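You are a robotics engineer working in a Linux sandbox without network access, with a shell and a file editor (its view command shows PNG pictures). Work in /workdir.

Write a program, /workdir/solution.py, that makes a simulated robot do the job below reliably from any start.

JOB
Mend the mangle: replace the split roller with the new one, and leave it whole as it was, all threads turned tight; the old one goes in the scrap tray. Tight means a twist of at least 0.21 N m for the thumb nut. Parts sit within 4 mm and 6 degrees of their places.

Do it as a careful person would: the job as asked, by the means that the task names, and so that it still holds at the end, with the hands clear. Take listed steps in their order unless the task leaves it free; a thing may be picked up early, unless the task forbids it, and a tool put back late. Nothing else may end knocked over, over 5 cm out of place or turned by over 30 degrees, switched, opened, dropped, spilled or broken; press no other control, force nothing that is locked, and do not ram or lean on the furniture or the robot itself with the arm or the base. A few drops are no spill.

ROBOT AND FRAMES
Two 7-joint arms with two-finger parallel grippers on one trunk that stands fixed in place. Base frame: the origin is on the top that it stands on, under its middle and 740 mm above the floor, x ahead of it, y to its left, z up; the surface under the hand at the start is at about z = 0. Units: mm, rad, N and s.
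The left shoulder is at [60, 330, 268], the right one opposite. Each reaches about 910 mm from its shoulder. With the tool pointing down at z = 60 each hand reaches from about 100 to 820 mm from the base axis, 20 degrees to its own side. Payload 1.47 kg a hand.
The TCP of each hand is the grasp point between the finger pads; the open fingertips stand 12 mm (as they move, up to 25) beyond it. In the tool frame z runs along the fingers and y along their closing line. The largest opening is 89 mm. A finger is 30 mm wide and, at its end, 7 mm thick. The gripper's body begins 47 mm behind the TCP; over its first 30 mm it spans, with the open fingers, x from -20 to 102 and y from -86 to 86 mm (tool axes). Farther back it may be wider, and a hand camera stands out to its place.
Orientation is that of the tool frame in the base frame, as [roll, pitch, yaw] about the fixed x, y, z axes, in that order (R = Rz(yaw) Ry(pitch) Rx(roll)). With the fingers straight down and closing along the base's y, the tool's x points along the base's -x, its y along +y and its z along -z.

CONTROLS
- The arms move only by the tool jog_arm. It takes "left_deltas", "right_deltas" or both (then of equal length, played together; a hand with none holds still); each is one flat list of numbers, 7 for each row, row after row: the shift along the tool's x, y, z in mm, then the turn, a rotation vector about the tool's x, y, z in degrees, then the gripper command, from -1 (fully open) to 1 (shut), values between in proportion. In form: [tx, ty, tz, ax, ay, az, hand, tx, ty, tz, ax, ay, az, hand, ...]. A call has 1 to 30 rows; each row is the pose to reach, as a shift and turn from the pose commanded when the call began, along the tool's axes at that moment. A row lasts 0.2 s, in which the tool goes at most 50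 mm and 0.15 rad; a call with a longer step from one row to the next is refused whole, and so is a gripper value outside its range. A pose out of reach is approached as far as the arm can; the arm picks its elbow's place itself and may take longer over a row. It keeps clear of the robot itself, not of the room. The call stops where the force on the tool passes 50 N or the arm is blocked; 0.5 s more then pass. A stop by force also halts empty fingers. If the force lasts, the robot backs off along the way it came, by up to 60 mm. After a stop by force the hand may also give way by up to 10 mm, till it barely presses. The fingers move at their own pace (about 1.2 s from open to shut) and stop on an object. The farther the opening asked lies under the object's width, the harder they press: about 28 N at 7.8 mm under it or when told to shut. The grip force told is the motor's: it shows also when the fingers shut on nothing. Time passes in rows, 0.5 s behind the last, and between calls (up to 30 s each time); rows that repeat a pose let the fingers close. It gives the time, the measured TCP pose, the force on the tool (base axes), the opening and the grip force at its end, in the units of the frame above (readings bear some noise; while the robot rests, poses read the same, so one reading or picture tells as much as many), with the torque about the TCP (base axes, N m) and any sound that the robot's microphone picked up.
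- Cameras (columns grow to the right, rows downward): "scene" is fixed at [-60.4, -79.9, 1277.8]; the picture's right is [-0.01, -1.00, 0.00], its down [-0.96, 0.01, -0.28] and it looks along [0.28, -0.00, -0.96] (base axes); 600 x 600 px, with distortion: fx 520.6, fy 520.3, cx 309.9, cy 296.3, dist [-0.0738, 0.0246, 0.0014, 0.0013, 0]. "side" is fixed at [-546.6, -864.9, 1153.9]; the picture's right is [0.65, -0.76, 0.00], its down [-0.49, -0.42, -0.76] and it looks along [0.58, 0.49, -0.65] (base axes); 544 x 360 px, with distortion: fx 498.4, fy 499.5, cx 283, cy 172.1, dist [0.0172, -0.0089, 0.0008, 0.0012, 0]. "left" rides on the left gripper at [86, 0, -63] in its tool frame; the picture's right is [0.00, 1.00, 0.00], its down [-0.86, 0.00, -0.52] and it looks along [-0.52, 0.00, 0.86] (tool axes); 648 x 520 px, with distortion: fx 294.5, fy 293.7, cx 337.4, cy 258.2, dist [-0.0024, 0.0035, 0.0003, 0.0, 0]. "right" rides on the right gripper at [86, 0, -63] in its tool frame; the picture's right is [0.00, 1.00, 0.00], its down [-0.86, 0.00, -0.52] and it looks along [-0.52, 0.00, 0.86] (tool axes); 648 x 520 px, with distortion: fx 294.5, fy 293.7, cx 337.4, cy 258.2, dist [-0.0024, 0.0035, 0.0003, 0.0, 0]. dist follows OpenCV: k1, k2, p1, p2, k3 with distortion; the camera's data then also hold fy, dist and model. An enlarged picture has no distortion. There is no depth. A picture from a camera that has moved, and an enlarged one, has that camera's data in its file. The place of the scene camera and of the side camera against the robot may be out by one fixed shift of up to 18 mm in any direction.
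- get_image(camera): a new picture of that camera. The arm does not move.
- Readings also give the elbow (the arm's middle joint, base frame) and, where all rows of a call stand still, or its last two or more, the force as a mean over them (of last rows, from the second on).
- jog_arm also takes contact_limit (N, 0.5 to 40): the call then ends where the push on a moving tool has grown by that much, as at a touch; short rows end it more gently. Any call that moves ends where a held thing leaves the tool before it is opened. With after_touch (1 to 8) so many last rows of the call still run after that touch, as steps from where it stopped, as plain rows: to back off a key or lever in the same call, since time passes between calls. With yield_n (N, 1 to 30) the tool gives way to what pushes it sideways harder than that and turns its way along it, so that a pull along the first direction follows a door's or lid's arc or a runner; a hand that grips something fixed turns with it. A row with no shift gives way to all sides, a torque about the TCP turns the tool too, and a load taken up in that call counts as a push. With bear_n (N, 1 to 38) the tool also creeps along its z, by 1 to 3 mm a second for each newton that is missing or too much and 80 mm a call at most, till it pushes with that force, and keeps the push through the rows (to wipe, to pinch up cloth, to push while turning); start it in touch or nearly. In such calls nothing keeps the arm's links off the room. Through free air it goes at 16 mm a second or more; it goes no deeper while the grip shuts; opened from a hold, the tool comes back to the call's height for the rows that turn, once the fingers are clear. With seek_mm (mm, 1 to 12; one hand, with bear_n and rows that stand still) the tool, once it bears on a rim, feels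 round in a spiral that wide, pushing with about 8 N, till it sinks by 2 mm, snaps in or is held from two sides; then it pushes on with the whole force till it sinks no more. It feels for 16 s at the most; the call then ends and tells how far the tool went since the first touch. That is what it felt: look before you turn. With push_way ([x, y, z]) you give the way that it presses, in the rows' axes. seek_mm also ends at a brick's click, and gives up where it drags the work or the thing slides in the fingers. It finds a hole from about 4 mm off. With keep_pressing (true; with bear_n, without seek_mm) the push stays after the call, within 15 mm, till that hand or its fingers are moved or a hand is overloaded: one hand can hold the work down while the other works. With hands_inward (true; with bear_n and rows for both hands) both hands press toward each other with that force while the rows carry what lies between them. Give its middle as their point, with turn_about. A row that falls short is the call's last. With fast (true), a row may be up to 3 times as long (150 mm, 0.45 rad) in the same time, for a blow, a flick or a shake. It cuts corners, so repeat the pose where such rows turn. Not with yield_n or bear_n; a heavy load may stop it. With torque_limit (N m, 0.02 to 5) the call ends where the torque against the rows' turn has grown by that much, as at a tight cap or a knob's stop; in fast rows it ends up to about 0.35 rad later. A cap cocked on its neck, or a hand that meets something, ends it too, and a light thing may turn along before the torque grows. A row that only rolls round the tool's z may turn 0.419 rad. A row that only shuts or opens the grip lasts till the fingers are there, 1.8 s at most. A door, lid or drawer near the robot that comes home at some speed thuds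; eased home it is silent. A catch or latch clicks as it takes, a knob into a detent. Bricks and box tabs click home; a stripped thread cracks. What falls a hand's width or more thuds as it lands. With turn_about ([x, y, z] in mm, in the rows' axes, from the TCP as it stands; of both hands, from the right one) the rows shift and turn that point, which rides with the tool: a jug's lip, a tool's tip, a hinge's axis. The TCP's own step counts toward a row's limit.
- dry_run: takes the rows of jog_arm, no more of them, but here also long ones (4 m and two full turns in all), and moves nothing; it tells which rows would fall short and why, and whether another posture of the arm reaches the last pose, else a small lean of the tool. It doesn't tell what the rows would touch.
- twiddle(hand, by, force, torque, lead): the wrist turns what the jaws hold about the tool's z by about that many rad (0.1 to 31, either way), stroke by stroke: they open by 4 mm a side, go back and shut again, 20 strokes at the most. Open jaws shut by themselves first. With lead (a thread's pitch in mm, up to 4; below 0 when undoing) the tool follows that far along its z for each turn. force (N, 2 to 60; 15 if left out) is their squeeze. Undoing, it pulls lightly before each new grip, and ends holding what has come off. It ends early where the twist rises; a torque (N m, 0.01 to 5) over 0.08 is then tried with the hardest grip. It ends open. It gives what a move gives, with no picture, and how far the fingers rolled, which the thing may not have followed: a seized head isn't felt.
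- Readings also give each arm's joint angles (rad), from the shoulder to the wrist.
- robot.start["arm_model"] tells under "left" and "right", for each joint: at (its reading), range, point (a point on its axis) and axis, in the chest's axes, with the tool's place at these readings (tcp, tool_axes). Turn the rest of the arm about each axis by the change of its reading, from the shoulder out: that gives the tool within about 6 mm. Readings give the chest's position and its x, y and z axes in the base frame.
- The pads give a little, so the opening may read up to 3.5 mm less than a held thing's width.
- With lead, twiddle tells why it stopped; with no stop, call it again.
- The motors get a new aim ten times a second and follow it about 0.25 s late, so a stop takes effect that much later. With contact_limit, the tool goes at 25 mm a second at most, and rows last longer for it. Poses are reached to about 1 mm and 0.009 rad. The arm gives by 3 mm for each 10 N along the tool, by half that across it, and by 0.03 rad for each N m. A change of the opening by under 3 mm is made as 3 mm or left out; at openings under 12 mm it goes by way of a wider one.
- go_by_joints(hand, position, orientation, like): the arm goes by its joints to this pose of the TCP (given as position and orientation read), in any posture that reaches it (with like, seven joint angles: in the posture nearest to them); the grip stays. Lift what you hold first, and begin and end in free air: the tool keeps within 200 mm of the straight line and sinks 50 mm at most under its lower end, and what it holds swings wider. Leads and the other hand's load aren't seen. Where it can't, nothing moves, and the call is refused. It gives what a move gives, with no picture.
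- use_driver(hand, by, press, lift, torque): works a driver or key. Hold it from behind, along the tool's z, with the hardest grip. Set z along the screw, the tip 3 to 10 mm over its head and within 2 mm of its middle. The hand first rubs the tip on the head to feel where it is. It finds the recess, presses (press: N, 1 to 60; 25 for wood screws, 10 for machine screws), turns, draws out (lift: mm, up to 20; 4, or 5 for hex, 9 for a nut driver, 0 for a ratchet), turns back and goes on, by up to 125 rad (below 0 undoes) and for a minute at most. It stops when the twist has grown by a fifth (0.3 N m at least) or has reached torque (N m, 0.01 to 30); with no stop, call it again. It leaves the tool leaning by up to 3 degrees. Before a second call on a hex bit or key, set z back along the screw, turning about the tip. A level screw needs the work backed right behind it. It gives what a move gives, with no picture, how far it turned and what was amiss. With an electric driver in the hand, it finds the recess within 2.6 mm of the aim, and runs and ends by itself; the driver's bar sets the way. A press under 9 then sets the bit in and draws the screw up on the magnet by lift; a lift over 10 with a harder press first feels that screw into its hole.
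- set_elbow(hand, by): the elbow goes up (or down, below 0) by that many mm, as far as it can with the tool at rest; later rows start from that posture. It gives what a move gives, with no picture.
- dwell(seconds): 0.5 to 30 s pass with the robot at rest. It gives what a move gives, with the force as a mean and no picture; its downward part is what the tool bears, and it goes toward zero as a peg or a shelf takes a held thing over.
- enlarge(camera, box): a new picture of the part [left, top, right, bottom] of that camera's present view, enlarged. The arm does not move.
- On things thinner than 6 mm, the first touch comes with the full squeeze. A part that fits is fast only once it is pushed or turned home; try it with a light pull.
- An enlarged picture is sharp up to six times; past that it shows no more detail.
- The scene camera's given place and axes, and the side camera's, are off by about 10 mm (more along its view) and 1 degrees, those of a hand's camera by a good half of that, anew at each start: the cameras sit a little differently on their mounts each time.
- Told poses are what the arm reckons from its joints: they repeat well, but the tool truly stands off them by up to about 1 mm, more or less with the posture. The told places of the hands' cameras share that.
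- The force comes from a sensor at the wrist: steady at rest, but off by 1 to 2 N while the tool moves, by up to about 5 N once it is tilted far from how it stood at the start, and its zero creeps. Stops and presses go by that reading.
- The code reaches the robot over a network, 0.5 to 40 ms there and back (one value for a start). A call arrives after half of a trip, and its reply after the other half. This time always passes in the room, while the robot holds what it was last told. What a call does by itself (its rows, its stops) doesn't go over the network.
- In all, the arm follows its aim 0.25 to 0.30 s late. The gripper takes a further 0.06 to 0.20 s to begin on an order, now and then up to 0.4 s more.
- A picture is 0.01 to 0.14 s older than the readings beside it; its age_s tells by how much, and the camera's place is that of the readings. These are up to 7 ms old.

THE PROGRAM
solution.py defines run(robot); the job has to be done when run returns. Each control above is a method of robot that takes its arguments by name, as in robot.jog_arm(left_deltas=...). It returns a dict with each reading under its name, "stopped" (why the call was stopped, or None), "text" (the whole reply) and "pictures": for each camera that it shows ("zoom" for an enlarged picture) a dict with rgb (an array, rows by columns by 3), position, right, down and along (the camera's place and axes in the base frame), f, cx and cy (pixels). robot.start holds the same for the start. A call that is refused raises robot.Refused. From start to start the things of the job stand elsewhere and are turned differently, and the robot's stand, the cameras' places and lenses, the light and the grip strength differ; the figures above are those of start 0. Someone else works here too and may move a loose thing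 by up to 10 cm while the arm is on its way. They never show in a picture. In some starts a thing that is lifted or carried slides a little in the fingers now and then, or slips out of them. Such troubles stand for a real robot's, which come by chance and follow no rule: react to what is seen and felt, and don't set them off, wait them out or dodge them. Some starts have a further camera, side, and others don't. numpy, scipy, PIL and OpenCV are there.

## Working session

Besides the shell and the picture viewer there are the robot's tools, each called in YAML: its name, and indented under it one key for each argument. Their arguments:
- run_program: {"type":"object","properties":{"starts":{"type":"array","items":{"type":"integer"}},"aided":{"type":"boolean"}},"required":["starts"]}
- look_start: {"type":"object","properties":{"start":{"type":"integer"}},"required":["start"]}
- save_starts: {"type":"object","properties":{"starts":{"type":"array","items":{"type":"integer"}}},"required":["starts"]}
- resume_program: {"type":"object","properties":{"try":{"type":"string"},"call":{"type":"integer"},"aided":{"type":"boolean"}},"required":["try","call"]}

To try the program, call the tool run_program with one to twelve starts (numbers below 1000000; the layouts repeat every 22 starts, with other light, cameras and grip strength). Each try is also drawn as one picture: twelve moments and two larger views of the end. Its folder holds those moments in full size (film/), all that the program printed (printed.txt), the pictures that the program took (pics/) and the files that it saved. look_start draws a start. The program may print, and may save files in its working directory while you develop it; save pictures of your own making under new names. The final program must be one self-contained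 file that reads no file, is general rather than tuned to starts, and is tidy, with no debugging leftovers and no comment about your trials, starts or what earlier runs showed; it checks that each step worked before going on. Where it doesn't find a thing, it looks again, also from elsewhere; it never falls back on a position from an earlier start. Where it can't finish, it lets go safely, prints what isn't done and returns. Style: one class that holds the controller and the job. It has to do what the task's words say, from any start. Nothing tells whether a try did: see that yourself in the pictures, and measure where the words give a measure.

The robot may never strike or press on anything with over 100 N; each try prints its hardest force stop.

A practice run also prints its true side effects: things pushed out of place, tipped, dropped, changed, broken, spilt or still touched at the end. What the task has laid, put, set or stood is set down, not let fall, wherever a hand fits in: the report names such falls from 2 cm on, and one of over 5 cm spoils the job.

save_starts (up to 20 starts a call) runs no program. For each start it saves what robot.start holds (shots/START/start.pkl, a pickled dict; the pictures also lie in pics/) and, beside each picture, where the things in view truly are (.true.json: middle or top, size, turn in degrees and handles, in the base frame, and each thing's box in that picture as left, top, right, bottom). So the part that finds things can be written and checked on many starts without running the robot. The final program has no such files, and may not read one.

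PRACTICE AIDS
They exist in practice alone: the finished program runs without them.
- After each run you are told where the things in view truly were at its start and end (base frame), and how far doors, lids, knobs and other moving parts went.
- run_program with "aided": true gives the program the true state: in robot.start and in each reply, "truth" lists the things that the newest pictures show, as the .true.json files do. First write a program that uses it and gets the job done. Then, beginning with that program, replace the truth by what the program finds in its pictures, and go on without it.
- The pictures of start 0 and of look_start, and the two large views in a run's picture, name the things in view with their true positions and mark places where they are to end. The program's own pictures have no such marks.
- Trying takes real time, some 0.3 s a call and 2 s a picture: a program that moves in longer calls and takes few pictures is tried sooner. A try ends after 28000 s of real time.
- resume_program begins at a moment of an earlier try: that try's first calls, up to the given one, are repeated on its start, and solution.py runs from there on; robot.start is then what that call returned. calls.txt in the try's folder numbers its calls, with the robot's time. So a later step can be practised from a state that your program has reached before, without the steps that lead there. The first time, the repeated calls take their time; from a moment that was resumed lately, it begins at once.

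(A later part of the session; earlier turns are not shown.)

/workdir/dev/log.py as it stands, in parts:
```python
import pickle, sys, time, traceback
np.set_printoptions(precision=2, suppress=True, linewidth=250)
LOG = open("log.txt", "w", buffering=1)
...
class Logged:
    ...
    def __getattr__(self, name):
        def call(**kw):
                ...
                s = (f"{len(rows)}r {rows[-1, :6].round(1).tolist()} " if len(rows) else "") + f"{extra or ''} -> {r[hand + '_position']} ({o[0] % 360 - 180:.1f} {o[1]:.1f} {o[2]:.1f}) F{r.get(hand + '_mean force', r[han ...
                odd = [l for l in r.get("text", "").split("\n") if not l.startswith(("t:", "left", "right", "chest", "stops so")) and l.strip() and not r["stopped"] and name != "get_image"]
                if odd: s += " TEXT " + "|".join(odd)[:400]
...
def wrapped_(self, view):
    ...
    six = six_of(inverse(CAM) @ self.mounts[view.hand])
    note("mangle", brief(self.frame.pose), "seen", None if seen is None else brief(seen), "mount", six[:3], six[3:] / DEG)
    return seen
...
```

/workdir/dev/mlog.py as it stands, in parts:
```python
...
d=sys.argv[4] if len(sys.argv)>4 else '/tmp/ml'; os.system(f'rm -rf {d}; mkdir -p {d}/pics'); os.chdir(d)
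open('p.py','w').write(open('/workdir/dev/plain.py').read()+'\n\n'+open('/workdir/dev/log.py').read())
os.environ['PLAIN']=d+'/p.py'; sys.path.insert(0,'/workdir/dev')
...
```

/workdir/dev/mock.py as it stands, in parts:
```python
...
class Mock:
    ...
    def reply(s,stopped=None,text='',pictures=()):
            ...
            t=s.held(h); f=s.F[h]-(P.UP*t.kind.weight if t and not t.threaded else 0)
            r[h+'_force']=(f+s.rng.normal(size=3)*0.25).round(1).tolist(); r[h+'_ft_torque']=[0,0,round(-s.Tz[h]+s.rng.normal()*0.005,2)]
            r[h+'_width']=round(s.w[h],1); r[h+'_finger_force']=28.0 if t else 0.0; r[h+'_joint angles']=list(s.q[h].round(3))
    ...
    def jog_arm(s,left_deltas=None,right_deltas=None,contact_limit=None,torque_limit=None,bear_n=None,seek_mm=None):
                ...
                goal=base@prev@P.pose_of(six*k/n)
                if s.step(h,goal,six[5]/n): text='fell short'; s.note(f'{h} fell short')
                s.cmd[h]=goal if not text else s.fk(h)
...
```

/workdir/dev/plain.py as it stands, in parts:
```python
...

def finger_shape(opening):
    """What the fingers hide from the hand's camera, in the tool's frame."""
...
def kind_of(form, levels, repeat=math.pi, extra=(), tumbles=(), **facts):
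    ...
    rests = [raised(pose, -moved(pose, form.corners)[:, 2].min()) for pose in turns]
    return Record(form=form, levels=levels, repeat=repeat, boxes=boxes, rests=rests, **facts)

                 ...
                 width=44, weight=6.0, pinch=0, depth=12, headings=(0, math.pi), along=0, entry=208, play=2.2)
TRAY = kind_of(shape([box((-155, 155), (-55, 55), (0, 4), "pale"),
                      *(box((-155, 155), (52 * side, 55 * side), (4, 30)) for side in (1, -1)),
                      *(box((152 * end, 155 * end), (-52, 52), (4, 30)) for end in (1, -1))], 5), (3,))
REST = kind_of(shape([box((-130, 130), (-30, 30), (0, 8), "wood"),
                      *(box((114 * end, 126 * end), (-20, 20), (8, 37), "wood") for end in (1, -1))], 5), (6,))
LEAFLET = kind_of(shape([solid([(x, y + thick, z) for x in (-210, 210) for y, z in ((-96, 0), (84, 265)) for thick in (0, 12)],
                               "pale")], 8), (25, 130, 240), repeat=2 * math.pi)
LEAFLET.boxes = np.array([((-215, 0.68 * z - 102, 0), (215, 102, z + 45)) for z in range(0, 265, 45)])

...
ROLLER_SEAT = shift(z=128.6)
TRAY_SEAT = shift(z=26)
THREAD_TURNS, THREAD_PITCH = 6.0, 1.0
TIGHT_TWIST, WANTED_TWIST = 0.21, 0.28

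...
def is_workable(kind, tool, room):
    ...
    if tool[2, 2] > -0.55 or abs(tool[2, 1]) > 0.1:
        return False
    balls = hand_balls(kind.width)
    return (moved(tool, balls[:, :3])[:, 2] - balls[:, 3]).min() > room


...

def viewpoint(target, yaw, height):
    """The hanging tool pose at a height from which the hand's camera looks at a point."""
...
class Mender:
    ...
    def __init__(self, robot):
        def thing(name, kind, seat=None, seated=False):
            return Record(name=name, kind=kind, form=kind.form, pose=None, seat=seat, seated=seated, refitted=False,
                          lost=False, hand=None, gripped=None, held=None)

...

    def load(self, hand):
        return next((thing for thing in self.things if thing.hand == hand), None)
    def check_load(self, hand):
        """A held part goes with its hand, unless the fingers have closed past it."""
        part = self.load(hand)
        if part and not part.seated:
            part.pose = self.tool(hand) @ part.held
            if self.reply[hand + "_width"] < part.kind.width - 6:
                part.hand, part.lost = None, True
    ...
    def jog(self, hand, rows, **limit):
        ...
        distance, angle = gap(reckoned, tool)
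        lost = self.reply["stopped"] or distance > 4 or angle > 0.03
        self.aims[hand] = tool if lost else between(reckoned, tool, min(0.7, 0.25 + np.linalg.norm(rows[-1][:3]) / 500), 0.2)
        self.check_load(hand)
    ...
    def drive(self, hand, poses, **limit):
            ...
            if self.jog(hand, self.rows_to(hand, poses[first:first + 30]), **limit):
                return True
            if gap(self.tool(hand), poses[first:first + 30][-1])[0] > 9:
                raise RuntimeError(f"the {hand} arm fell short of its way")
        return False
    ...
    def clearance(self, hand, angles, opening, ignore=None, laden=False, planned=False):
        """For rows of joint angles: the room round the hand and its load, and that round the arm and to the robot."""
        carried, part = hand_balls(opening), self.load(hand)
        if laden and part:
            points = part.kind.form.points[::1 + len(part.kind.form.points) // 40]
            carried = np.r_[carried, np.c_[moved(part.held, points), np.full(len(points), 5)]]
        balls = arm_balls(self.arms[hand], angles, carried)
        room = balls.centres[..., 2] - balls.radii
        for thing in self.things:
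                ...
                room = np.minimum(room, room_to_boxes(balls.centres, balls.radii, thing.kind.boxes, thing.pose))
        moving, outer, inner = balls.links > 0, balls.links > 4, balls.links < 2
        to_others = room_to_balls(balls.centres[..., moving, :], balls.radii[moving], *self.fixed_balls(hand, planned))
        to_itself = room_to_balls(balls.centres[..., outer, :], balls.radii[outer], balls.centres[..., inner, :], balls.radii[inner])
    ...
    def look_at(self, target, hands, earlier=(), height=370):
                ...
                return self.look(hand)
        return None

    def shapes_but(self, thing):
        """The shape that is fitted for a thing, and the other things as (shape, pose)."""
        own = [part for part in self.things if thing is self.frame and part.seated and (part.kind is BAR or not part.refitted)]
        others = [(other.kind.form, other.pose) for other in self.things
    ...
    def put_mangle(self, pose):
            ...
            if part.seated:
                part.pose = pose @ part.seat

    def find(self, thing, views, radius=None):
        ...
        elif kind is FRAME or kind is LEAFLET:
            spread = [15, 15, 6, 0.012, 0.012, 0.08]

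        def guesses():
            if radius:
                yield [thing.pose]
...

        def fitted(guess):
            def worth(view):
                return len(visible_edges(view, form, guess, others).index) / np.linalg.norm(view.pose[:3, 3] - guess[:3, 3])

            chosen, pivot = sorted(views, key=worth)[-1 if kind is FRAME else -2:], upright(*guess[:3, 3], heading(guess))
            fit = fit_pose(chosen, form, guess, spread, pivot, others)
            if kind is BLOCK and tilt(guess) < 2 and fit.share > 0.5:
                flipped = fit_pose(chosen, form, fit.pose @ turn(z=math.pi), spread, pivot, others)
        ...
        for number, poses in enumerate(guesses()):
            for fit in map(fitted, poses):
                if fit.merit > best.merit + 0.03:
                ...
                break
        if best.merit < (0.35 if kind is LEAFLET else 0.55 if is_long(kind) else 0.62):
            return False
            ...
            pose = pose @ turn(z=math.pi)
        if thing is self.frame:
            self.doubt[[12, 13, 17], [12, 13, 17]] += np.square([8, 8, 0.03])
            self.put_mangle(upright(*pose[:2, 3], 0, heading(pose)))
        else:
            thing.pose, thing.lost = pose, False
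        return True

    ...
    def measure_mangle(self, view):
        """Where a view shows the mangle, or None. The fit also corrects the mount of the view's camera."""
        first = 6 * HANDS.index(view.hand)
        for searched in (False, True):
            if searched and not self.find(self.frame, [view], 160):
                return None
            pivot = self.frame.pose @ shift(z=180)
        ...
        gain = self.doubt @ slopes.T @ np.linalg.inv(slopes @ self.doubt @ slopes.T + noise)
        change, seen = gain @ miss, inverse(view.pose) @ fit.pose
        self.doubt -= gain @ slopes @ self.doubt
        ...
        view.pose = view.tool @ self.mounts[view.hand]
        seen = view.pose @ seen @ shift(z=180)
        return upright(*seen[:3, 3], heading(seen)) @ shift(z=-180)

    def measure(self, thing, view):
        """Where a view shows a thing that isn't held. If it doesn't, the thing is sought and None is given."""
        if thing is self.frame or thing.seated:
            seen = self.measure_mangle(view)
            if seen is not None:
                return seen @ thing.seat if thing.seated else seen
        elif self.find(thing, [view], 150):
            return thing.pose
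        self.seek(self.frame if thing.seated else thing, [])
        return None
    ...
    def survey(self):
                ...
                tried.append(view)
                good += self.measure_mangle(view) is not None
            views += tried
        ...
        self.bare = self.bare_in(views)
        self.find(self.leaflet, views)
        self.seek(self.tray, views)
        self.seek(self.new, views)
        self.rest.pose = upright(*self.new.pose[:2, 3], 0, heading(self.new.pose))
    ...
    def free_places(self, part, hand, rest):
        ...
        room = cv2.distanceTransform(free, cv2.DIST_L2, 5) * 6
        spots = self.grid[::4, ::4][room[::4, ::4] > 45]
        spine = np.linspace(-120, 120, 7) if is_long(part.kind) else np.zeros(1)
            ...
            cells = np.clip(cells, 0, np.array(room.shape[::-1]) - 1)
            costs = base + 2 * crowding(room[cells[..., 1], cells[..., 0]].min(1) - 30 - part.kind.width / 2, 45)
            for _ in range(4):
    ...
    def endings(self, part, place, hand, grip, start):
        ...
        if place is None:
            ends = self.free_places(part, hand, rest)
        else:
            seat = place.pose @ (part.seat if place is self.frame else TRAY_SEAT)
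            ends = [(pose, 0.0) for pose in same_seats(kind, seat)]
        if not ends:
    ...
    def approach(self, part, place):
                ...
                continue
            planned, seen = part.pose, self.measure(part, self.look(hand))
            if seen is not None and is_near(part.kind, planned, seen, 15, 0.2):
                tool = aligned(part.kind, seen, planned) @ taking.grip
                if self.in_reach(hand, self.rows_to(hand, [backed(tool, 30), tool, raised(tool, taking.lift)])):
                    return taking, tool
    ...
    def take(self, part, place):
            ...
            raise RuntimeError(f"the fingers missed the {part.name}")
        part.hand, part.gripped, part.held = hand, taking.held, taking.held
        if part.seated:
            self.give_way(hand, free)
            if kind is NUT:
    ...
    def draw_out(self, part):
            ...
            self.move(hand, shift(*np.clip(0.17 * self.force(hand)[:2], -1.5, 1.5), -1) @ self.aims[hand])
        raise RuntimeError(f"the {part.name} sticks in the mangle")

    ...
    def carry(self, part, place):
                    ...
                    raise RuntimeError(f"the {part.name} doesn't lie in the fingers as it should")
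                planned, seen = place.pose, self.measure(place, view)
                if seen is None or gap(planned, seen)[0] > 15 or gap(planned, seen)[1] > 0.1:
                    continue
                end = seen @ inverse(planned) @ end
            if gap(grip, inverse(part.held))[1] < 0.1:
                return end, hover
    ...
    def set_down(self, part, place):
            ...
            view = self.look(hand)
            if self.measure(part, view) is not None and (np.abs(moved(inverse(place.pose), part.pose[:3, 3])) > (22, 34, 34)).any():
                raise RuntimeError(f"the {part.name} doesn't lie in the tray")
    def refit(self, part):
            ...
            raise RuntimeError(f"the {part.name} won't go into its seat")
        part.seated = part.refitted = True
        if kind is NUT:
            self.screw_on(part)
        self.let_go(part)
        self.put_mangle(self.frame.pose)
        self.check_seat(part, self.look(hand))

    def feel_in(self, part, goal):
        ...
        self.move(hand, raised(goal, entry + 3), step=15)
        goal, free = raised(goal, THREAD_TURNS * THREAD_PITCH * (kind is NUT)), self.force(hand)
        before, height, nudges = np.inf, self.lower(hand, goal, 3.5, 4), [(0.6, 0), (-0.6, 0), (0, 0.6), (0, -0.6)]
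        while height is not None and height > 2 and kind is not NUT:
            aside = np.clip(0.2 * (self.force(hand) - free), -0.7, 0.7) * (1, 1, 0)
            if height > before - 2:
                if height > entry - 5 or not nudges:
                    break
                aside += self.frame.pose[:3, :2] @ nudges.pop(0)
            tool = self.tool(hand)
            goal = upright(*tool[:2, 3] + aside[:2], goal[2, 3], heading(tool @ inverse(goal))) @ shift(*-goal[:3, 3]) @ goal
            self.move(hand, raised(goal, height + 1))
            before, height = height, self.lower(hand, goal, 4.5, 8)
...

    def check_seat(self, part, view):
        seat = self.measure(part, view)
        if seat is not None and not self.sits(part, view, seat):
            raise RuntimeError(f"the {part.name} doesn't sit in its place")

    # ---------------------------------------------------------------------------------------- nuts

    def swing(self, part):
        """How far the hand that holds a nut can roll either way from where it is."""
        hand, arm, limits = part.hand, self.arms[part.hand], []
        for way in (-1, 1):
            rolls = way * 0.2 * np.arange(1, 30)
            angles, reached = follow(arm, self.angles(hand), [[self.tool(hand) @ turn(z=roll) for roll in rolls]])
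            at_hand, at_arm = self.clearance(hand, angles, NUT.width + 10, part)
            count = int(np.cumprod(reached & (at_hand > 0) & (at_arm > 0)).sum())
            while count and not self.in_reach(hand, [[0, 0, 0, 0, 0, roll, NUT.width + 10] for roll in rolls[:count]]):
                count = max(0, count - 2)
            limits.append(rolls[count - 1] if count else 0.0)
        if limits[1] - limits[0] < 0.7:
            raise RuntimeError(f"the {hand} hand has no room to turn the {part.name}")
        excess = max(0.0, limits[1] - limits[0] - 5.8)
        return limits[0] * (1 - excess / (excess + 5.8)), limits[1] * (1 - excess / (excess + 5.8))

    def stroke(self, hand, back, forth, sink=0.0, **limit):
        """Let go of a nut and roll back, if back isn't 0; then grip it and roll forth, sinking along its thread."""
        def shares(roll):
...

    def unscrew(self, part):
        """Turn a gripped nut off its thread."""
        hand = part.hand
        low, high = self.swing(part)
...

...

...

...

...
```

View /workdir/runs/018_start111/pics/000_scene.png

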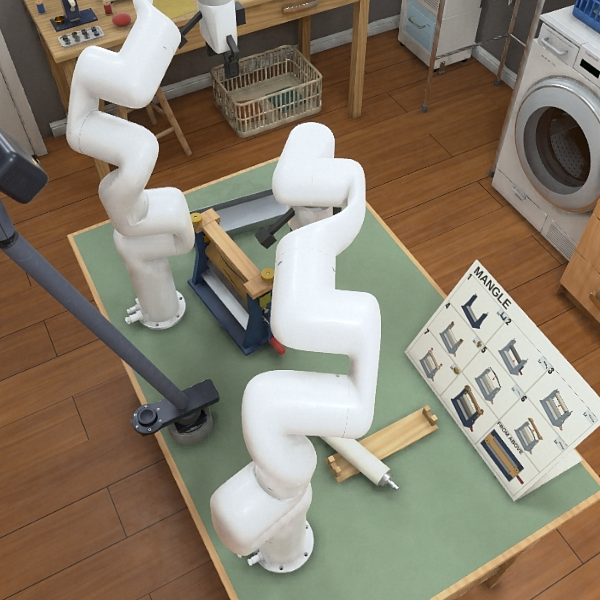

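```bash
cd /workdir; cat > /tmp/p1.py <<'E'
import sys; sys.path.insert(0,'dev')
from ed import *
# ---- things
sub('T','''def finger_shape(''','''def tray_shape():
    wall = ((0, 4), (0, 30), (3, 30), (3, 9))
    return shape([box((-155, 155), (-55, 55), (0, 4), "pale"),
                  *(solid([(x, side * (55 - inset), z) for x in (-149, 149) for inset, z in wall]) for side in (1, -1)),
                  *(solid([(end * (155 - inset), y, z) for y in (-49, 49) for inset, z in wall]) for end in (1, -1))], 5)


def finger_shape(''')
sub('T','''TRAY = kind_of(shape([box((-155, 155), (-55, 55), (0, 4), "pale"),
                      *(box((-155, 155), (52 * side, 55 * side), (4, 30)) for side in (1, -1)),
                      *(box((152 * end, 155 * end), (-52, 52), (4, 30)) for end in (1, -1))], 5), (3,))''','TRAY = kind_of(tray_shape(), (3,))')
sub('T','''    return Record(form=form, levels=levels, repeat=repeat, boxes=boxes, rests=rests, **facts)''',
'''    return Record(form=form, levels=levels, repeat=repeat, boxes=boxes, rests=rests, outposts=outposts_of(form), **facts)''')
sub('T','''((-96, 0), (84, 265))''','''((-96, 10), (80, 280))''')
sub('T','''for z in range(0, 265, 45)])''','''for z in range(0, 265, 45)])''')
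sub('T','''TRAY_SEAT = shift(z=26)
''','''TRAY_SEAT = shift(z=26)
BLOCK_LEAN = shift(z=20) @ turn(y=-2 * DEG) @ shift(z=-20)  # swings a block's foot outward, past the roller's collar
''')
sub('src/10_solids.py','''def joined(''','''def outposts_of(form, count=40):
    """Points of a shape that lie as far from each other as they can."""
    points = np.r_[form.corners, form.points]
    chosen, apart = [], np.linalg.norm(points - points.mean(0), axis=1)
    for _ in range(count):
        chosen.append(points[apart.argmax()])
        apart = np.linalg.norm(points[:, None] - chosen, axis=2).min(1)
    return np.array(chosen)


def joined(''')
# ---- state
sub('M','''pose=None, seat=seat, seated=seated, refitted=False,
                          lost=False, hand=None, gripped=None, held=None)''','''pose=None, seat=seat, seated=seated, handled=False,
                          turns=0.0, lost=False, origin=None, hand=None, gripped=None, held=None)''')
sub('M','not part.refitted','not part.handled')
sub('M','part.seated = part.refitted = True','part.seated = True')
sub('M','''        part.hand, part.gripped, part.held = hand, taking.held, taking.held
''','''        part.hand, part.gripped, part.held = hand, taking.held, taking.held
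        part.handled, part.origin = True, None if part.seated else part.pose
''')
sub('M','part.pose = pose @ part.seat\n','part.pose = raised(pose @ part.seat, thread_height(part.turns))\n')
sub('G','''def viewpoint(''','''def thread_height(turns):
    """How far a nut stands over its seat after so many turns of undoing."""
    return np.clip(turns, 0, THREAD_TURNS) * THREAD_PITCH


def viewpoint(''')
# ---- moving
sub('M','''        lost = self.reply["stopped"] or distance > 4 or angle > 0.03
''','''        lost = self.reply["stopped"] or self.fell_short() or distance > 4 or angle > 0.03
''')
sub('M','''    def load(self, hand):''','''    def fell_short(self):
        return "out of reach" in self.reply["text"]

    def load(self, hand):''')
sub('M','''            if gap(self.tool(hand), poses[first:first + 30][-1])[0] > 9:
''','''            distance, angle = gap(self.tool(hand), poses[first:first + 30][-1])
            if distance > 9 or angle > 0.1:
''')
# ---- load's room
sub('M','''        carried, part = hand_balls(opening), self.load(hand)
        if laden and part:
            points = part.kind.form.points[::1 + len(part.kind.form.points) // 40]
            carried = np.r_[carried, np.c_[moved(part.held, points), np.full(len(points), 5)]]
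        balls = arm_balls(self.arms[hand], angles, carried)
''','''        part = self.load(hand)
        load = moved(part.held, part.kind.outposts) if laden and part else np.zeros((0, 3))
        balls = arm_balls(self.arms[hand], angles, np.r_[hand_balls(opening), np.c_[load, np.full(len(load), 5)]])
''')
sub('M','''        moving, outer, inner = balls.links > 0, balls.links > 4, balls.links < 2
''','''        balls.radii[len(balls.radii) - len(load):] += 20  # the robot keeps itself clear of its links, but not its load
        moving, outer, inner = balls.links > 0, balls.links > 4, balls.links < 2
''')
# ---- finding
sub('M','''            spread = [15, 15, 6, 0.012, 0.012, 0.08]
''','''            spread = [15, 15, 6, 0.012, 0.012, 0.08]
        elif kind is TRAY or kind is REST:
            spread = [8, 8, 3, 0.005, 0.005, 0.06]
''')
sub('M','''        def fitted(guess):
            def worth(view):
                return len(visible_edges(view, form, guess, others).index) / np.linalg.norm(view.pose[:3, 3] - guess[:3, 3])

            chosen, pivot = sorted(views, key=worth)[-1 if kind is FRAME else -2:], upright(*guess[:3, 3], heading(guess))
            fit = fit_pose(chosen, form, guess, spread, pivot, others)
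''','''        def choices(guess):
            """The views that show a pose best: together for a part, one by one for the things that stay."""
            def worth(view):
                return len(visible_edges(view, form, guess, others).index) / np.linalg.norm(view.pose[:3, 3] - guess[:3, 3])

            ranked = sorted(views, key=worth)[-2:]
            return [ranked] if thing.seat is not None else [[view] for view in ranked[::-1]]

        def fitted(guess, chosen):
            pivot = upright(*guess[:3, 3], heading(guess))
            fit = fit_pose(chosen, form, guess, spread, pivot, others)
''')
sub('M','for fit in map(fitted, poses):','for fit in (fitted(guess, chosen) for guess in poses for chosen in choices(guess)):')
sub('M','if best.merit < (0.35 if kind is LEAFLET else 0.55 if is_long(kind) else 0.62):','if best.merit < (0.55 if is_long(kind) else 0.62):')
sub('M','''        if thing is self.frame:
            self.doubt[[12, 13, 17], [12, 13, 17]] += np.square([8, 8, 0.03])
            self.put_mangle(upright(*pose[:2, 3], 0, heading(pose)))
        else:
            thing.pose, thing.lost = pose, False
        return True''','''        thing.pose, thing.lost = upright(*pose[:2, 3], 0, heading(pose)) if thing.seat is None else pose, False
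        if thing is self.frame:
            self.doubt[[12, 13, 17], [12, 13, 17]] += np.square([8, 8, 0.03])
            self.put_mangle(thing.pose)
        return True''')
sub('M','''        """Where a view shows the mangle, or None. The fit also corrects the mount of the view's camera."""''','''        """Correct the mangle's pose and the mount of a view's camera by the view. Tells whether it shows the mangle."""''')
sub('M','''            if searched and not self.find(self.frame, [view], 160):
                return None''','''            if searched and not self.find(self.frame, [view], 160):
                return False''')
sub('M','''                break
        else:
            return None
        miss =''','''                break
        else:
            return False
        miss =''')
sub('M','change, seen = gain @ miss, inverse(view.pose) @ fit.pose','change = gain @ miss')
sub('M','''        seen = view.pose @ seen @ shift(z=180)
        return upright(*seen[:3, 3], heading(seen)) @ shift(z=-180)
''','''        return True
''')
method('measure','''
    def measure(self, thing, view):
        """Measure a thing that isn't held in a view. Tells whether the view shows it; if not, it is sought."""
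        whole = self.frame if thing.seated else thing
        if self.measure_mangle(view) if whole is self.frame else self.find(thing, [view], 150):
            return True
        self.seek(whole, [])
        return False
''')
sub('M','good += self.measure_mangle(view) is not None','good += self.measure_mangle(view)')
sub('M','''        self.find(self.leaflet, views)
        self.seek(self.tray, views)
''','''        try:
            self.seek(self.leaflet, views)
        except RuntimeError as snag:
            print(f"Going on: {snag}.")
        self.seek(self.tray, views)
''')
sub('M','''            planned, seen = part.pose, self.measure(part, self.look(hand))
            if seen is not None and is_near(part.kind, planned, seen, 15, 0.2):
                tool = aligned(part.kind, seen, planned) @ taking.grip
''','''            planned = part.pose
            if self.measure(part, self.look(hand)) and is_near(part.kind, planned, part.pose, 15, 0.2):
                tool = aligned(part.kind, part.pose, planned) @ taking.grip
''')
sub('M','''                planned, seen = place.pose, self.measure(place, view)
                if seen is None or gap(planned, seen)[0] > 15 or gap(planned, seen)[1] > 0.1:
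                    continue
                end = seen @ inverse(planned) @ end
''','''                planned = place.pose
                if not (self.measure(place, view) and is_near(place.kind, planned, place.pose, 15, 0.1)):
                    continue
                end = place.pose @ inverse(planned) @ end
''')
sub('M','if self.measure(part, view) is not None and (np.abs(','if self.measure(part, view) and (np.abs(')
method('sits','''
    def sits(self, part, view):
        """Whether a view shows a part in its seat, and not over or beside it."""
        seat, others = raised(self.frame.pose @ part.seat, thread_height(part.turns)), self.shapes_but(part)[1]
        close, loose = (fit_pose([view], part.kind.form, seat, spread, seat, others)
                        for spread in ([1.5, 1.5, 0.7, 0.004, 0.004, 0.015], [3, 3, 4, 0.03, 0.03, 0.03]))
        found = raised(loose.pose, max(0.0, seat[2, 3] - loose.pose[2, 3]))
        return close.share > 0.5 and (is_near(part.kind, seat, found, 3.6, 5 * DEG) or loose.share < close.share + 0.1)
''')
method('check_seat','''
    def check_seat(self, part, view):
        if self.measure(part, view) and not self.sits(part, view):
            raise RuntimeError(f"the {part.name} doesn't sit in its place")
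''')
# ---- places
sub('M','room[::4, ::4] > 45]','room[::4, ::4] > 25]')
sub('M','''            costs = base + 2 * crowding(room[cells[..., 1], cells[..., 0]].min(1) - 30 - part.kind.width / 2, 45)''',
'''            costs = base + 4 * crowding(room[cells[..., 1], cells[..., 0]].min(1) - 12 - part.kind.boxes[:, 1, 1].max(), 60)''')
sub('M','''            ends = self.free_places(part, hand, rest)
''','''            ends = self.free_places(part, hand, rest)
            if part.hand and part.origin is not None:
                ends.append((part.origin, 60.0))
''')
sub('M','''        raise RuntimeError(f"the {part.name} sticks in the mangle")''','''        part.seated = True
        raise RuntimeError(f"the {part.name} sticks in the mangle")''')
# ---- feeling in
sub('M','''        before, height, nudges = np.inf, self.lower(hand, goal, 3.5, 4), [(0.6, 0), (-0.6, 0), (0, 0.6), (0, -0.6)]
''','''        nudges = [BLOCK_LEAN, shift(x=0.6)] * (kind is BLOCK) + [shift(x=0.6), shift(x=-0.6), shift(y=0.6), shift(y=-0.6)]
        before, height = np.inf, self.lower(hand, goal, 3.5, 4)
''')
sub('M','''            aside = np.clip(0.2 * (self.force(hand) - free), -0.7, 0.7) * (1, 1, 0)
            if height > before - 2:
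                if height > entry - 5 or not nudges:
                    break
                aside += self.frame.pose[:3, :2] @ nudges.pop(0)
            tool = self.tool(hand)
            goal = upright(*tool[:2, 3] + aside[:2], goal[2, 3], heading(tool @ inverse(goal))) @ shift(*-goal[:3, 3]) @ goal
''','''            tool, aside = self.tool(hand), np.clip(0.2 * (self.force(hand) - free)[:2], -0.7, 0.7)
            goal = upright(*tool[:2, 3] + aside, goal[2, 3], heading(tool @ inverse(goal))) @ shift(*-goal[:3, 3]) @ goal
            if height > before - 2:
                if height > entry - 5 or not nudges:
                    break
                goal = goal @ part.held @ nudges.pop(0) @ inverse(part.held)
''')
sub('M','raised(goal, THREAD_TURNS * THREAD_PITCH * (kind is NUT))','raised(goal, thread_height(part.turns))')
# ---- nuts
method('swing','''
    def swing(self, part):
        """The span over which the hand that holds a nut can roll: its heading in the middle, and the roll to each side."""
        hand, arm, limits = part.hand, self.arms[part.hand], []
        for way in (-1, 1):
            rolls = way * 0.2 * np.arange(1, 30)
            angles, reached = follow(arm, self.angles(hand), [[self.tool(hand) @ turn(z=roll) for roll in rolls]])
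            at_hand, at_arm = self.clearance(hand, angles, NUT.width + 10, part)
            count, spare = int(np.cumprod(reached & (at_hand > 0) & (at_arm > 0)).sum()), 0
            while count and not self.in_reach(hand, [[0, 0, 0, 0, 0, roll, NUT.width + 10] for roll in rolls[:count]]):
                count, spare = count - 1, 1
            limits.append(way * 0.2 * max(0, count - spare))
        low, high = np.array(limits) * 5.78 / max(5.78, limits[1] - limits[0])
        return Record(middle=heading(self.tool(hand)) - (low + high) / 2, half=(high - low) / 2)

    def rolled(self, part, span):
        return wrapped(span.middle - heading(self.tool(part.hand)))
''')
method('stroke','''
    def stroke(self, part, span, angle, pace=0.417, **limit):
        """Turn a nut along its thread by an angle, or by the whole span if that is less. Where the span ends too soon, the
        hand first lets go and rolls back. Tells whether the limit ended the stroke."""
        def shares(roll, step):
            return np.linspace(0, 1, math.ceil(abs(roll) / step) + 1)

        if span.half < 0.35:
            raise RuntimeError(f"the {part.hand} hand has no room to turn the {part.name}")
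        now, forth = self.rolled(part, span), np.clip(angle, -2 * span.half, 2 * span.half)
        back = np.clip(now + forth, -span.half, span.half) - forth - now
        back *= abs(back) > 0.03
        sink = thread_height(part.turns) - thread_height(part.turns - forth / (2 * math.pi))
        rows = [[0, 0, 0, 0, 0, back * share, NUT.width + 10] for share in shares(back, 0.417)] if back else []
        rows += [[0, 0, sink * share, 0, 0, back + forth * share, 0] for share in shares(forth, pace)]
        stopped = self.jog(part.hand, rows, **limit)
        if self.fell_short():
            span.half = min(span.half, abs(self.rolled(part, span))) - 0.2
        if self.reply[part.hand + "_width"] < NUT.width + 4:
            part.turns -= (self.rolled(part, span) - now - back) / (2 * math.pi)
        return stopped
''')
method('unscrew','''
    def unscrew(self, part):
        """Turn a gripped nut off its thread, till it follows a light pull."""
        hand, span = part.hand, self.swing(part)
        for _ in range(math.ceil(36 / max(span.half, 0.3))):
            self.stroke(part, span, -2 * math.pi * max(0.4, THREAD_TURNS + 0.2 - part.turns))
            if part.turns > THREAD_TURNS:
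                height = self.tool(hand)[2, 3]
                stopped = self.jog(hand, [[0, 0, -by, 0, 0, 0, 0] for by in range(5)], contact_limit=5)
                if not stopped and self.tool(hand)[2, 3] > height + 2:
                    return
                self.jog(hand, [[0, 0, self.tool(hand)[2, 3] - height + 1, 0, 0, 0, 0]])
        raise RuntimeError(f"the {part.name} won't come off its thread")
''')
method('screw_on','''
    def screw_on(self, part):
        """Turn a nut that stands on the start of its thread down, slowly near its seat, and tighten it."""
        span, part.turns = self.swing(part), THREAD_TURNS
        angle, pace = span.half - self.rolled(part, span), 0.417
        for _ in range(10 + math.ceil(36 / max(span.half, 0.3))):
            if self.stroke(part, span, angle, pace, torque_limit=0.1) and self.tighten(part, span):
                if part.turns > 2:
                    raise RuntimeError(f"the {part.name} jams on its thread")
                part.turns = 0.0
                return
            angle, pace = (2 * math.pi * (part.turns - 0.15), 0.417) if part.turns > 0.25 else (1.8, 0.1)
        raise RuntimeError(f"the {part.name} turns without coming tight")
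''')
method('tighten','''
    def tighten(self, part, span):
        """Roll back for a fresh grip on a nut, and turn it on in small steps. Tells whether it held against the twist
        in two of them."""
        hand, now = part.hand, self.rolled(part, span)
        back = np.clip(span.half - 1.1, -span.half, now) - now
        self.jog(hand, [[0, 0, 0, 0, 0, back * share / 3, NUT.width + 10] for share in range(4)])
        slack, twists = self.reply[hand + "_ft_torque"][2], [0.0, 0.0]
        self.grip(hand, 0)
        for _ in range(int(min(1.1, 2 * span.half) / 0.05)):
            self.jog(hand, [[0, 0, 0, 0, 0, 0.05, 0]])
            twists = sorted([*twists, self.reply[hand + "_ft_torque"][2] - slack])[-2:]
            if twists[0] > WANTED_TWIST:
                break
        return twists[0] > TIGHT_TWIST + 0.04
''')
# ---- job
sub('M','''    def lies_free(''','''    def recover(self, part):
        """Find a part that has slipped: back in its seat, if it slipped over that, or else on the table."""
        seat = self.frame.pose @ part.seat
        view = self.look_at(seat[:3, 3], HANDS, height=340) if math.dist(part.pose[:2, 3], seat[:2, 3]) < 20 else None
        if view and self.measure_mangle(view) and self.sits(part, view):
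            part.seated, part.lost = True, False
            self.put_mangle(self.frame.pose)
        else:
            self.seek(part, [])

    def lies_free(''')
method('bring','''
    def bring(self, part, place):
        """Bring a part into the mangle, into the tray or, with no place, onto the table. A grip with which that fails
        twice is given up: the part is set down on the table and taken afresh."""
        failed, chances = False, 0
        for _ in range(10):
            try:
                if failed:
                    failed = False
                    self.back_off(part)
                if part.lost and not part.hand:
                    self.recover(part)
                    if place is None and self.lies_free(part):
                        return
                if not part.hand:
                    chances = 2 * self.take(part, place)
                goal, chances = place if chances > 0 else None, chances - 1
                if goal is self.frame:
                    self.refit(part)
                else:
                    self.set_down(part, goal)
                if goal is place:
                    return
            except RuntimeError as snag:
                print(f"Trying again: {snag}.")
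                failed = True
        raise RuntimeError(f"the {part.name} couldn't be brought to its place")
''')
# ---- dev
sub('dev/mock.py','round(-s.Tz[h]+','round(s.Tz[h]+')
sub('dev/mock.py',"text='fell short'","text='out of reach'")
sub('dev/log.py','''"seen", None if seen is None else brief(seen), "mount"''','''"seen", seen, "mount"''')
sub('dev/log.py','''if l.strip() and''' if False else '''not l.startswith(("t:", "left", "right", "chest", "stops so"))''','''("out of reach" in l or not l.startswith(("t:", "left", "right", "chest", "stops so", "head pan")))''')
sub('dev/log.py','import pickle, sys, time, traceback\n','import pickle, sys, time, traceback, warnings\nwarnings.simplefilter("ignore")\n')
sub('dev/log.py','> 1100:','> 1300:')
E
python3 /tmp/p1.py && python3 dev/build.py && cat dev/sweep.sh && python3 dev/mock.py 1 -v 1
```

```text
#!/bin/bash
# usage: sweep.sh name "starts" [mock args]
n=$1; st=($2); shift; shift
cp /workdir/dev/plain.py /tmp/plain_$n.py
export PLAIN=/tmp/plain_$n.py OMP_NUM_THREADS=1 PYTHONWARNINGS=ignore
a=(); b=()
for i in "${!st[@]}"; do if (( i % 2 )); then b+=(${st[$i]}); else a+=(${st[$i]}); fi; done
python3 /workdir/dev/mock.py ${a[@]} "$@" > /tmp/sw_${n}_a.txt 2>&1 &
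python3 /workdir/dev/mock.py ${b[@]} "$@" > /tmp/sw_${n}_b.txt 2>&1
wait
cat /tmp/sw_${n}_a.txt /tmp/sw_${n}_b.txt
      cpu 3.4 before call 28
  [60 t 115 cpu 8] Done: take off the first thumb nut.
  [86 t 180 cpu 8] Done: take off the second thumb nut.
  [102 t 199 cpu 9] Done: take off the top bar.
  [118 t 219 cpu 10] Done: take off the leaf spring.
  [134 t 241 cpu 11] Done: take off the first bearing block.
  [150 t 261 cpu 12] Done: take off the second bearing block.
  [167 t 287 cpu 13] Done: scrap the split roller.
      cpu 3.1 before call 168
  [191 t 323 cpu 17] Done: put in the new roller.
  [210 t 352 cpu 19] Done: put back the second bearing block.
  [234 t 383 cpu 21] Done: put back the first bearing block.
  [252 t 405 cpu 22] Done: put back the leaf spring.
  [270 t 425 cpu 24] Done: put back the top bar.
  [307 t 498 cpu 25] Done: put back the second thumb nut.
  [347 t 582 cpu 27] Done: put back the first thumb nut.
== start 1: bad [] notes 0 sim 586 cpu 27 calls 349 pics 53 real 34
```

```bash
cd /workdir; cat > dev/t12.py <<'E'
import sys,warnings,re; warnings.simplefilter('ignore'); sys.path.insert(0,'/workdir/dev')
from t5 import *
cv2.setNumThreads(1)
LAST=[]
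f0=P.fit_pose
def g(*a,**k):
    fit=f0(*a,**k); LAST.append(fit); return fit
P.fit_pose=g
def tops(pose):
    near=[f.share*min(1,f.count/60) for f in LAST if pose is not None and np.linalg.norm(f.pose[:2,3]-pose[:2,3])<20]; far=[f.share*min(1,f.count/60) for f in LAST if pose is None or np.linalg.norm(f.pose[:2,3]-pose[:2,3])>=20]
    LAST.clear(); return '%.2f/%.2f'%(max(near+[0]),max(far+[0]))
for name in sys.argv[1:]:
    r=load(name); n=next(f['n'] for f in r.fits if f['name']=='LEAFLET')
    m=mender_at(r,n); T={t['name']:t for t in r.replies[0]['truth']}
    views=[]
    for h in HANDS:
        m.reply=r.replies[0]; views.append(m.view(h,{'pictures':{h:loadpic(r.files[0,h])}}))
    views+=[view_at(r,m,c) for c,h in sorted(r.files) if 0<c<=n]
    for t in (m.tray,m.leaflet,m.rest,m.new): t.pose=None
    out=name[-3:]; t0=time.time()
    ok=m.find(m.leaflet,views); out+=f' leaflet {ok and m.leaflet.pose[:2,3].round()} {tops(m.leaflet.pose)}'
    ok=m.find(m.tray,views); out+=f" tray {ok and (m.tray.pose[:2,3]-T['scrap']['top'][:2]).round(1)} {tops(m.tray.pose)}"
    ok=m.find(m.new,views); out+=f" new {ok and (m.new.pose[:3,3]-T['new roller']['centre']).round(1)} {tops(m.new.pose)}"
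    if ok:
        m.rest.pose=upright(*m.new.pose[:2,3],0,heading(m.new.pose)); ok=m.find(m.rest,views,200); out+=f' rest {ok and m.rest.pose[:2,3].round()} {tops(m.rest.pose)}'
    out+=' %.0fs'%(time.time()-t0)
    for c in sorted({f['n'] for f in r.fits if f['name']=='TRAY' and f['n']>140})[:1]:
        p=m.tray.pose; m=mender_at(r,c); m.tray.pose=p if p is not None else m.tray.pose; v=view_at(r,m,c); ok=m.find(m.tray,[v],150); out+=f" close {ok and (m.tray.pose[:2,3]-T['scrap']['top'][:2]).round(1)} {tops(m.tray.pose)}"
    print(out,flush=True)
E
export OMP_NUM_THREADS=1; (python3 dev/t12.py 018_start10{0,1,2,3,4,5} > /tmp/a.txt 2>&1 &  python3 dev/t12.py 018_start10{6,7,8,9} 018_start11{0,1} > /tmp/b.txt 2>&1; wait); cat /tmp/a.txt /tmp/b.txt
```

```text
100 leaflet [912. 312.] 0.91/0.32 tray [3.7 4.7] 0.83/0.62 new [ 6.9 -1.9 -4. ] 0.71/0.46 rest [849.  46.] 0.93/0.00 2s
101 leaflet [ 613. -301.] 0.80/0.60 tray [1.5 3.2] 0.76/0.62 new [-1.5 -0.1 -1.8] 0.83/0.43 rest [ 347. -249.] 0.87/0.80 2s close [1.1 0.7] 0.80/0.31
102 leaflet [ 562. -448.] 0.84/0.59 tray [ 2.2 -0. ] 0.70/0.33 new [-1.6  0.2  0.2] 0.70/0.39 rest [ 297. -409.] 0.77/0.67 2s
103 leaflet [ 568. -471.] 0.87/0.55 tray [-4.9 12.4] 0.56/0.53 new [-0.6 -0.2 -1.6] 0.86/0.55 rest [ 297. -399.] 0.80/0.60 2s close [-2.8 -1.5] 0.72/0.40
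104 leaflet [905. 316.] 0.97/0.58 tray [-16.8  -2.4] 0.56/0.39 new [ 3.8  2.3 -3.1] 0.73/0.55 rest [856.  52.] 0.82/0.00 2s close False 0.53/0.36
105 leaflet [ 565. -348.] 0.79/0.59 tray [0.6 5.1] 0.68/0.42 new [-0.2 -0.3 -0.9] 0.79/0.43 rest [ 294. -301.] 0.73/0.62 2s
106 leaflet [ 564. -551.] 0.85/0.67 tray [0.2 5. ] 0.77/0.46 new [ 0.1 -0.4 -0.9] 0.76/0.48 rest [ 298. -499.] 0.81/0.81 2s close [ 0.5 -0.9] 0.85/0.58
107 leaflet [ 567. -556.] 0.84/0.67 tray [-2.1  1.4] 0.80/0.43 new [-0.8 -0.7  0.4] 0.88/0.52 rest [ 300. -501.] 0.80/0.72 2s close [1.8 0.2] 0.75/0.28
108 leaflet [ 564. -453.] 0.88/0.61 tray [-1.9 -2.1] 0.78/0.57 new [-1.5 -0.5 -0.9] 0.74/0.36 rest [ 295. -401.] 0.78/0.68 2s close [4.4 0.3] 0.70/0.56
109 leaflet [ 571. -356.] 0.77/0.53 tray [-1.8  3. ] 0.75/0.69 new [-0.  -1.1 -1.4] 0.86/0.48 rest [ 300. -300.] 0.81/0.62 2s close [ 0.7 -1.2] 0.74/0.33
110 leaflet [ 563. -451.] 0.78/0.58 tray [-9.9 13.3] 0.75/0.47 new [ 0.4 -0.4 -1.5] 0.80/0.48 rest [ 298. -400.] 0.72/0.62 2s
111 leaflet [ 444. -379.] 0.72/0.59 tray [-1.1  4.8] 0.71/0.60 new [ 0.6 -1.6 -3.3] 0.76/0.47 rest [ 347. -253.] 0.81/0.74 2s
```

```bash
cd /workdir; cat > dev/t13.py <<'E'
import sys,warnings,re; warnings.simplefilter('ignore'); sys.path.insert(0,'/workdir/dev')
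from t5 import *
LAST=[]
f0=P.fit_pose
def g(views,form,pose,spread,pivot=None,others=(),sweep=True):
    fit=f0(views,form,pose,spread,pivot,others,sweep); LAST.append((fit,views[0],form,others)); return fit
P.fit_pose=g
def draw(e,scale=1):
    fit,v,form,others=e; im=cv2.resize(v.rgb,None,fx=scale,fy=scale,interpolation=cv2.INTER_CUBIC)
    for (x,y,_),h in zip(fit.places,fit.hits): cv2.circle(im,(int((x+.5)*scale*16-8),int((y+.5)*scale*16-8)),16,(0,0,255) if h else (255,0,0),-1,cv2.LINE_AA,4)
    cv2.putText(im,'%.2f n%d %s'%(fit.share,fit.count,brief(fit.pose)),(3,14),0,0.45,(255,255,0),1); return im
def setup(name):
    r=load(name); n=next(f['n'] for f in r.fits if f['name']=='LEAFLET')
    m=mender_at(r,n); views=[]
    for h in HANDS:
        m.reply=r.replies[0]; views.append(m.view(h,{'pictures':{h:loadpic(r.files[0,h])}}))
    views+=[view_at(r,m,c) for c,h in sorted(r.files) if 0<c<=n]
    for t in (m.tray,m.leaflet,m.rest,m.new): t.pose=None
    return r,m,views
def best():
    e=max(LAST,key=lambda e:e[0].share*min(1,e[0].count/60)); LAST.clear(); return e
if __name__=='__main__':
    ims=[]
    r,m,views=setup('018_start111'); m.find(m.leaflet,views); ims.append(draw(best()))
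    for s in (103,104):
        r,m,views=setup(f'018_start{s}'); m.find(m.leaflet,views); LAST.clear(); m.find(m.tray,views); ims.append(draw(best()))
    c=min(f['n'] for f in r.fits if f['name']=='TRAY' and f['n']>140); p=m.tray.pose; m=mender_at(r,c); m.tray.pose=p; v=view_at(r,m,c); m.find(m.tray,[v],150); ims.append(draw(best()))
    sheet(ims,2)
E
python3 dev/t13.py
```

```text
(no output)
```

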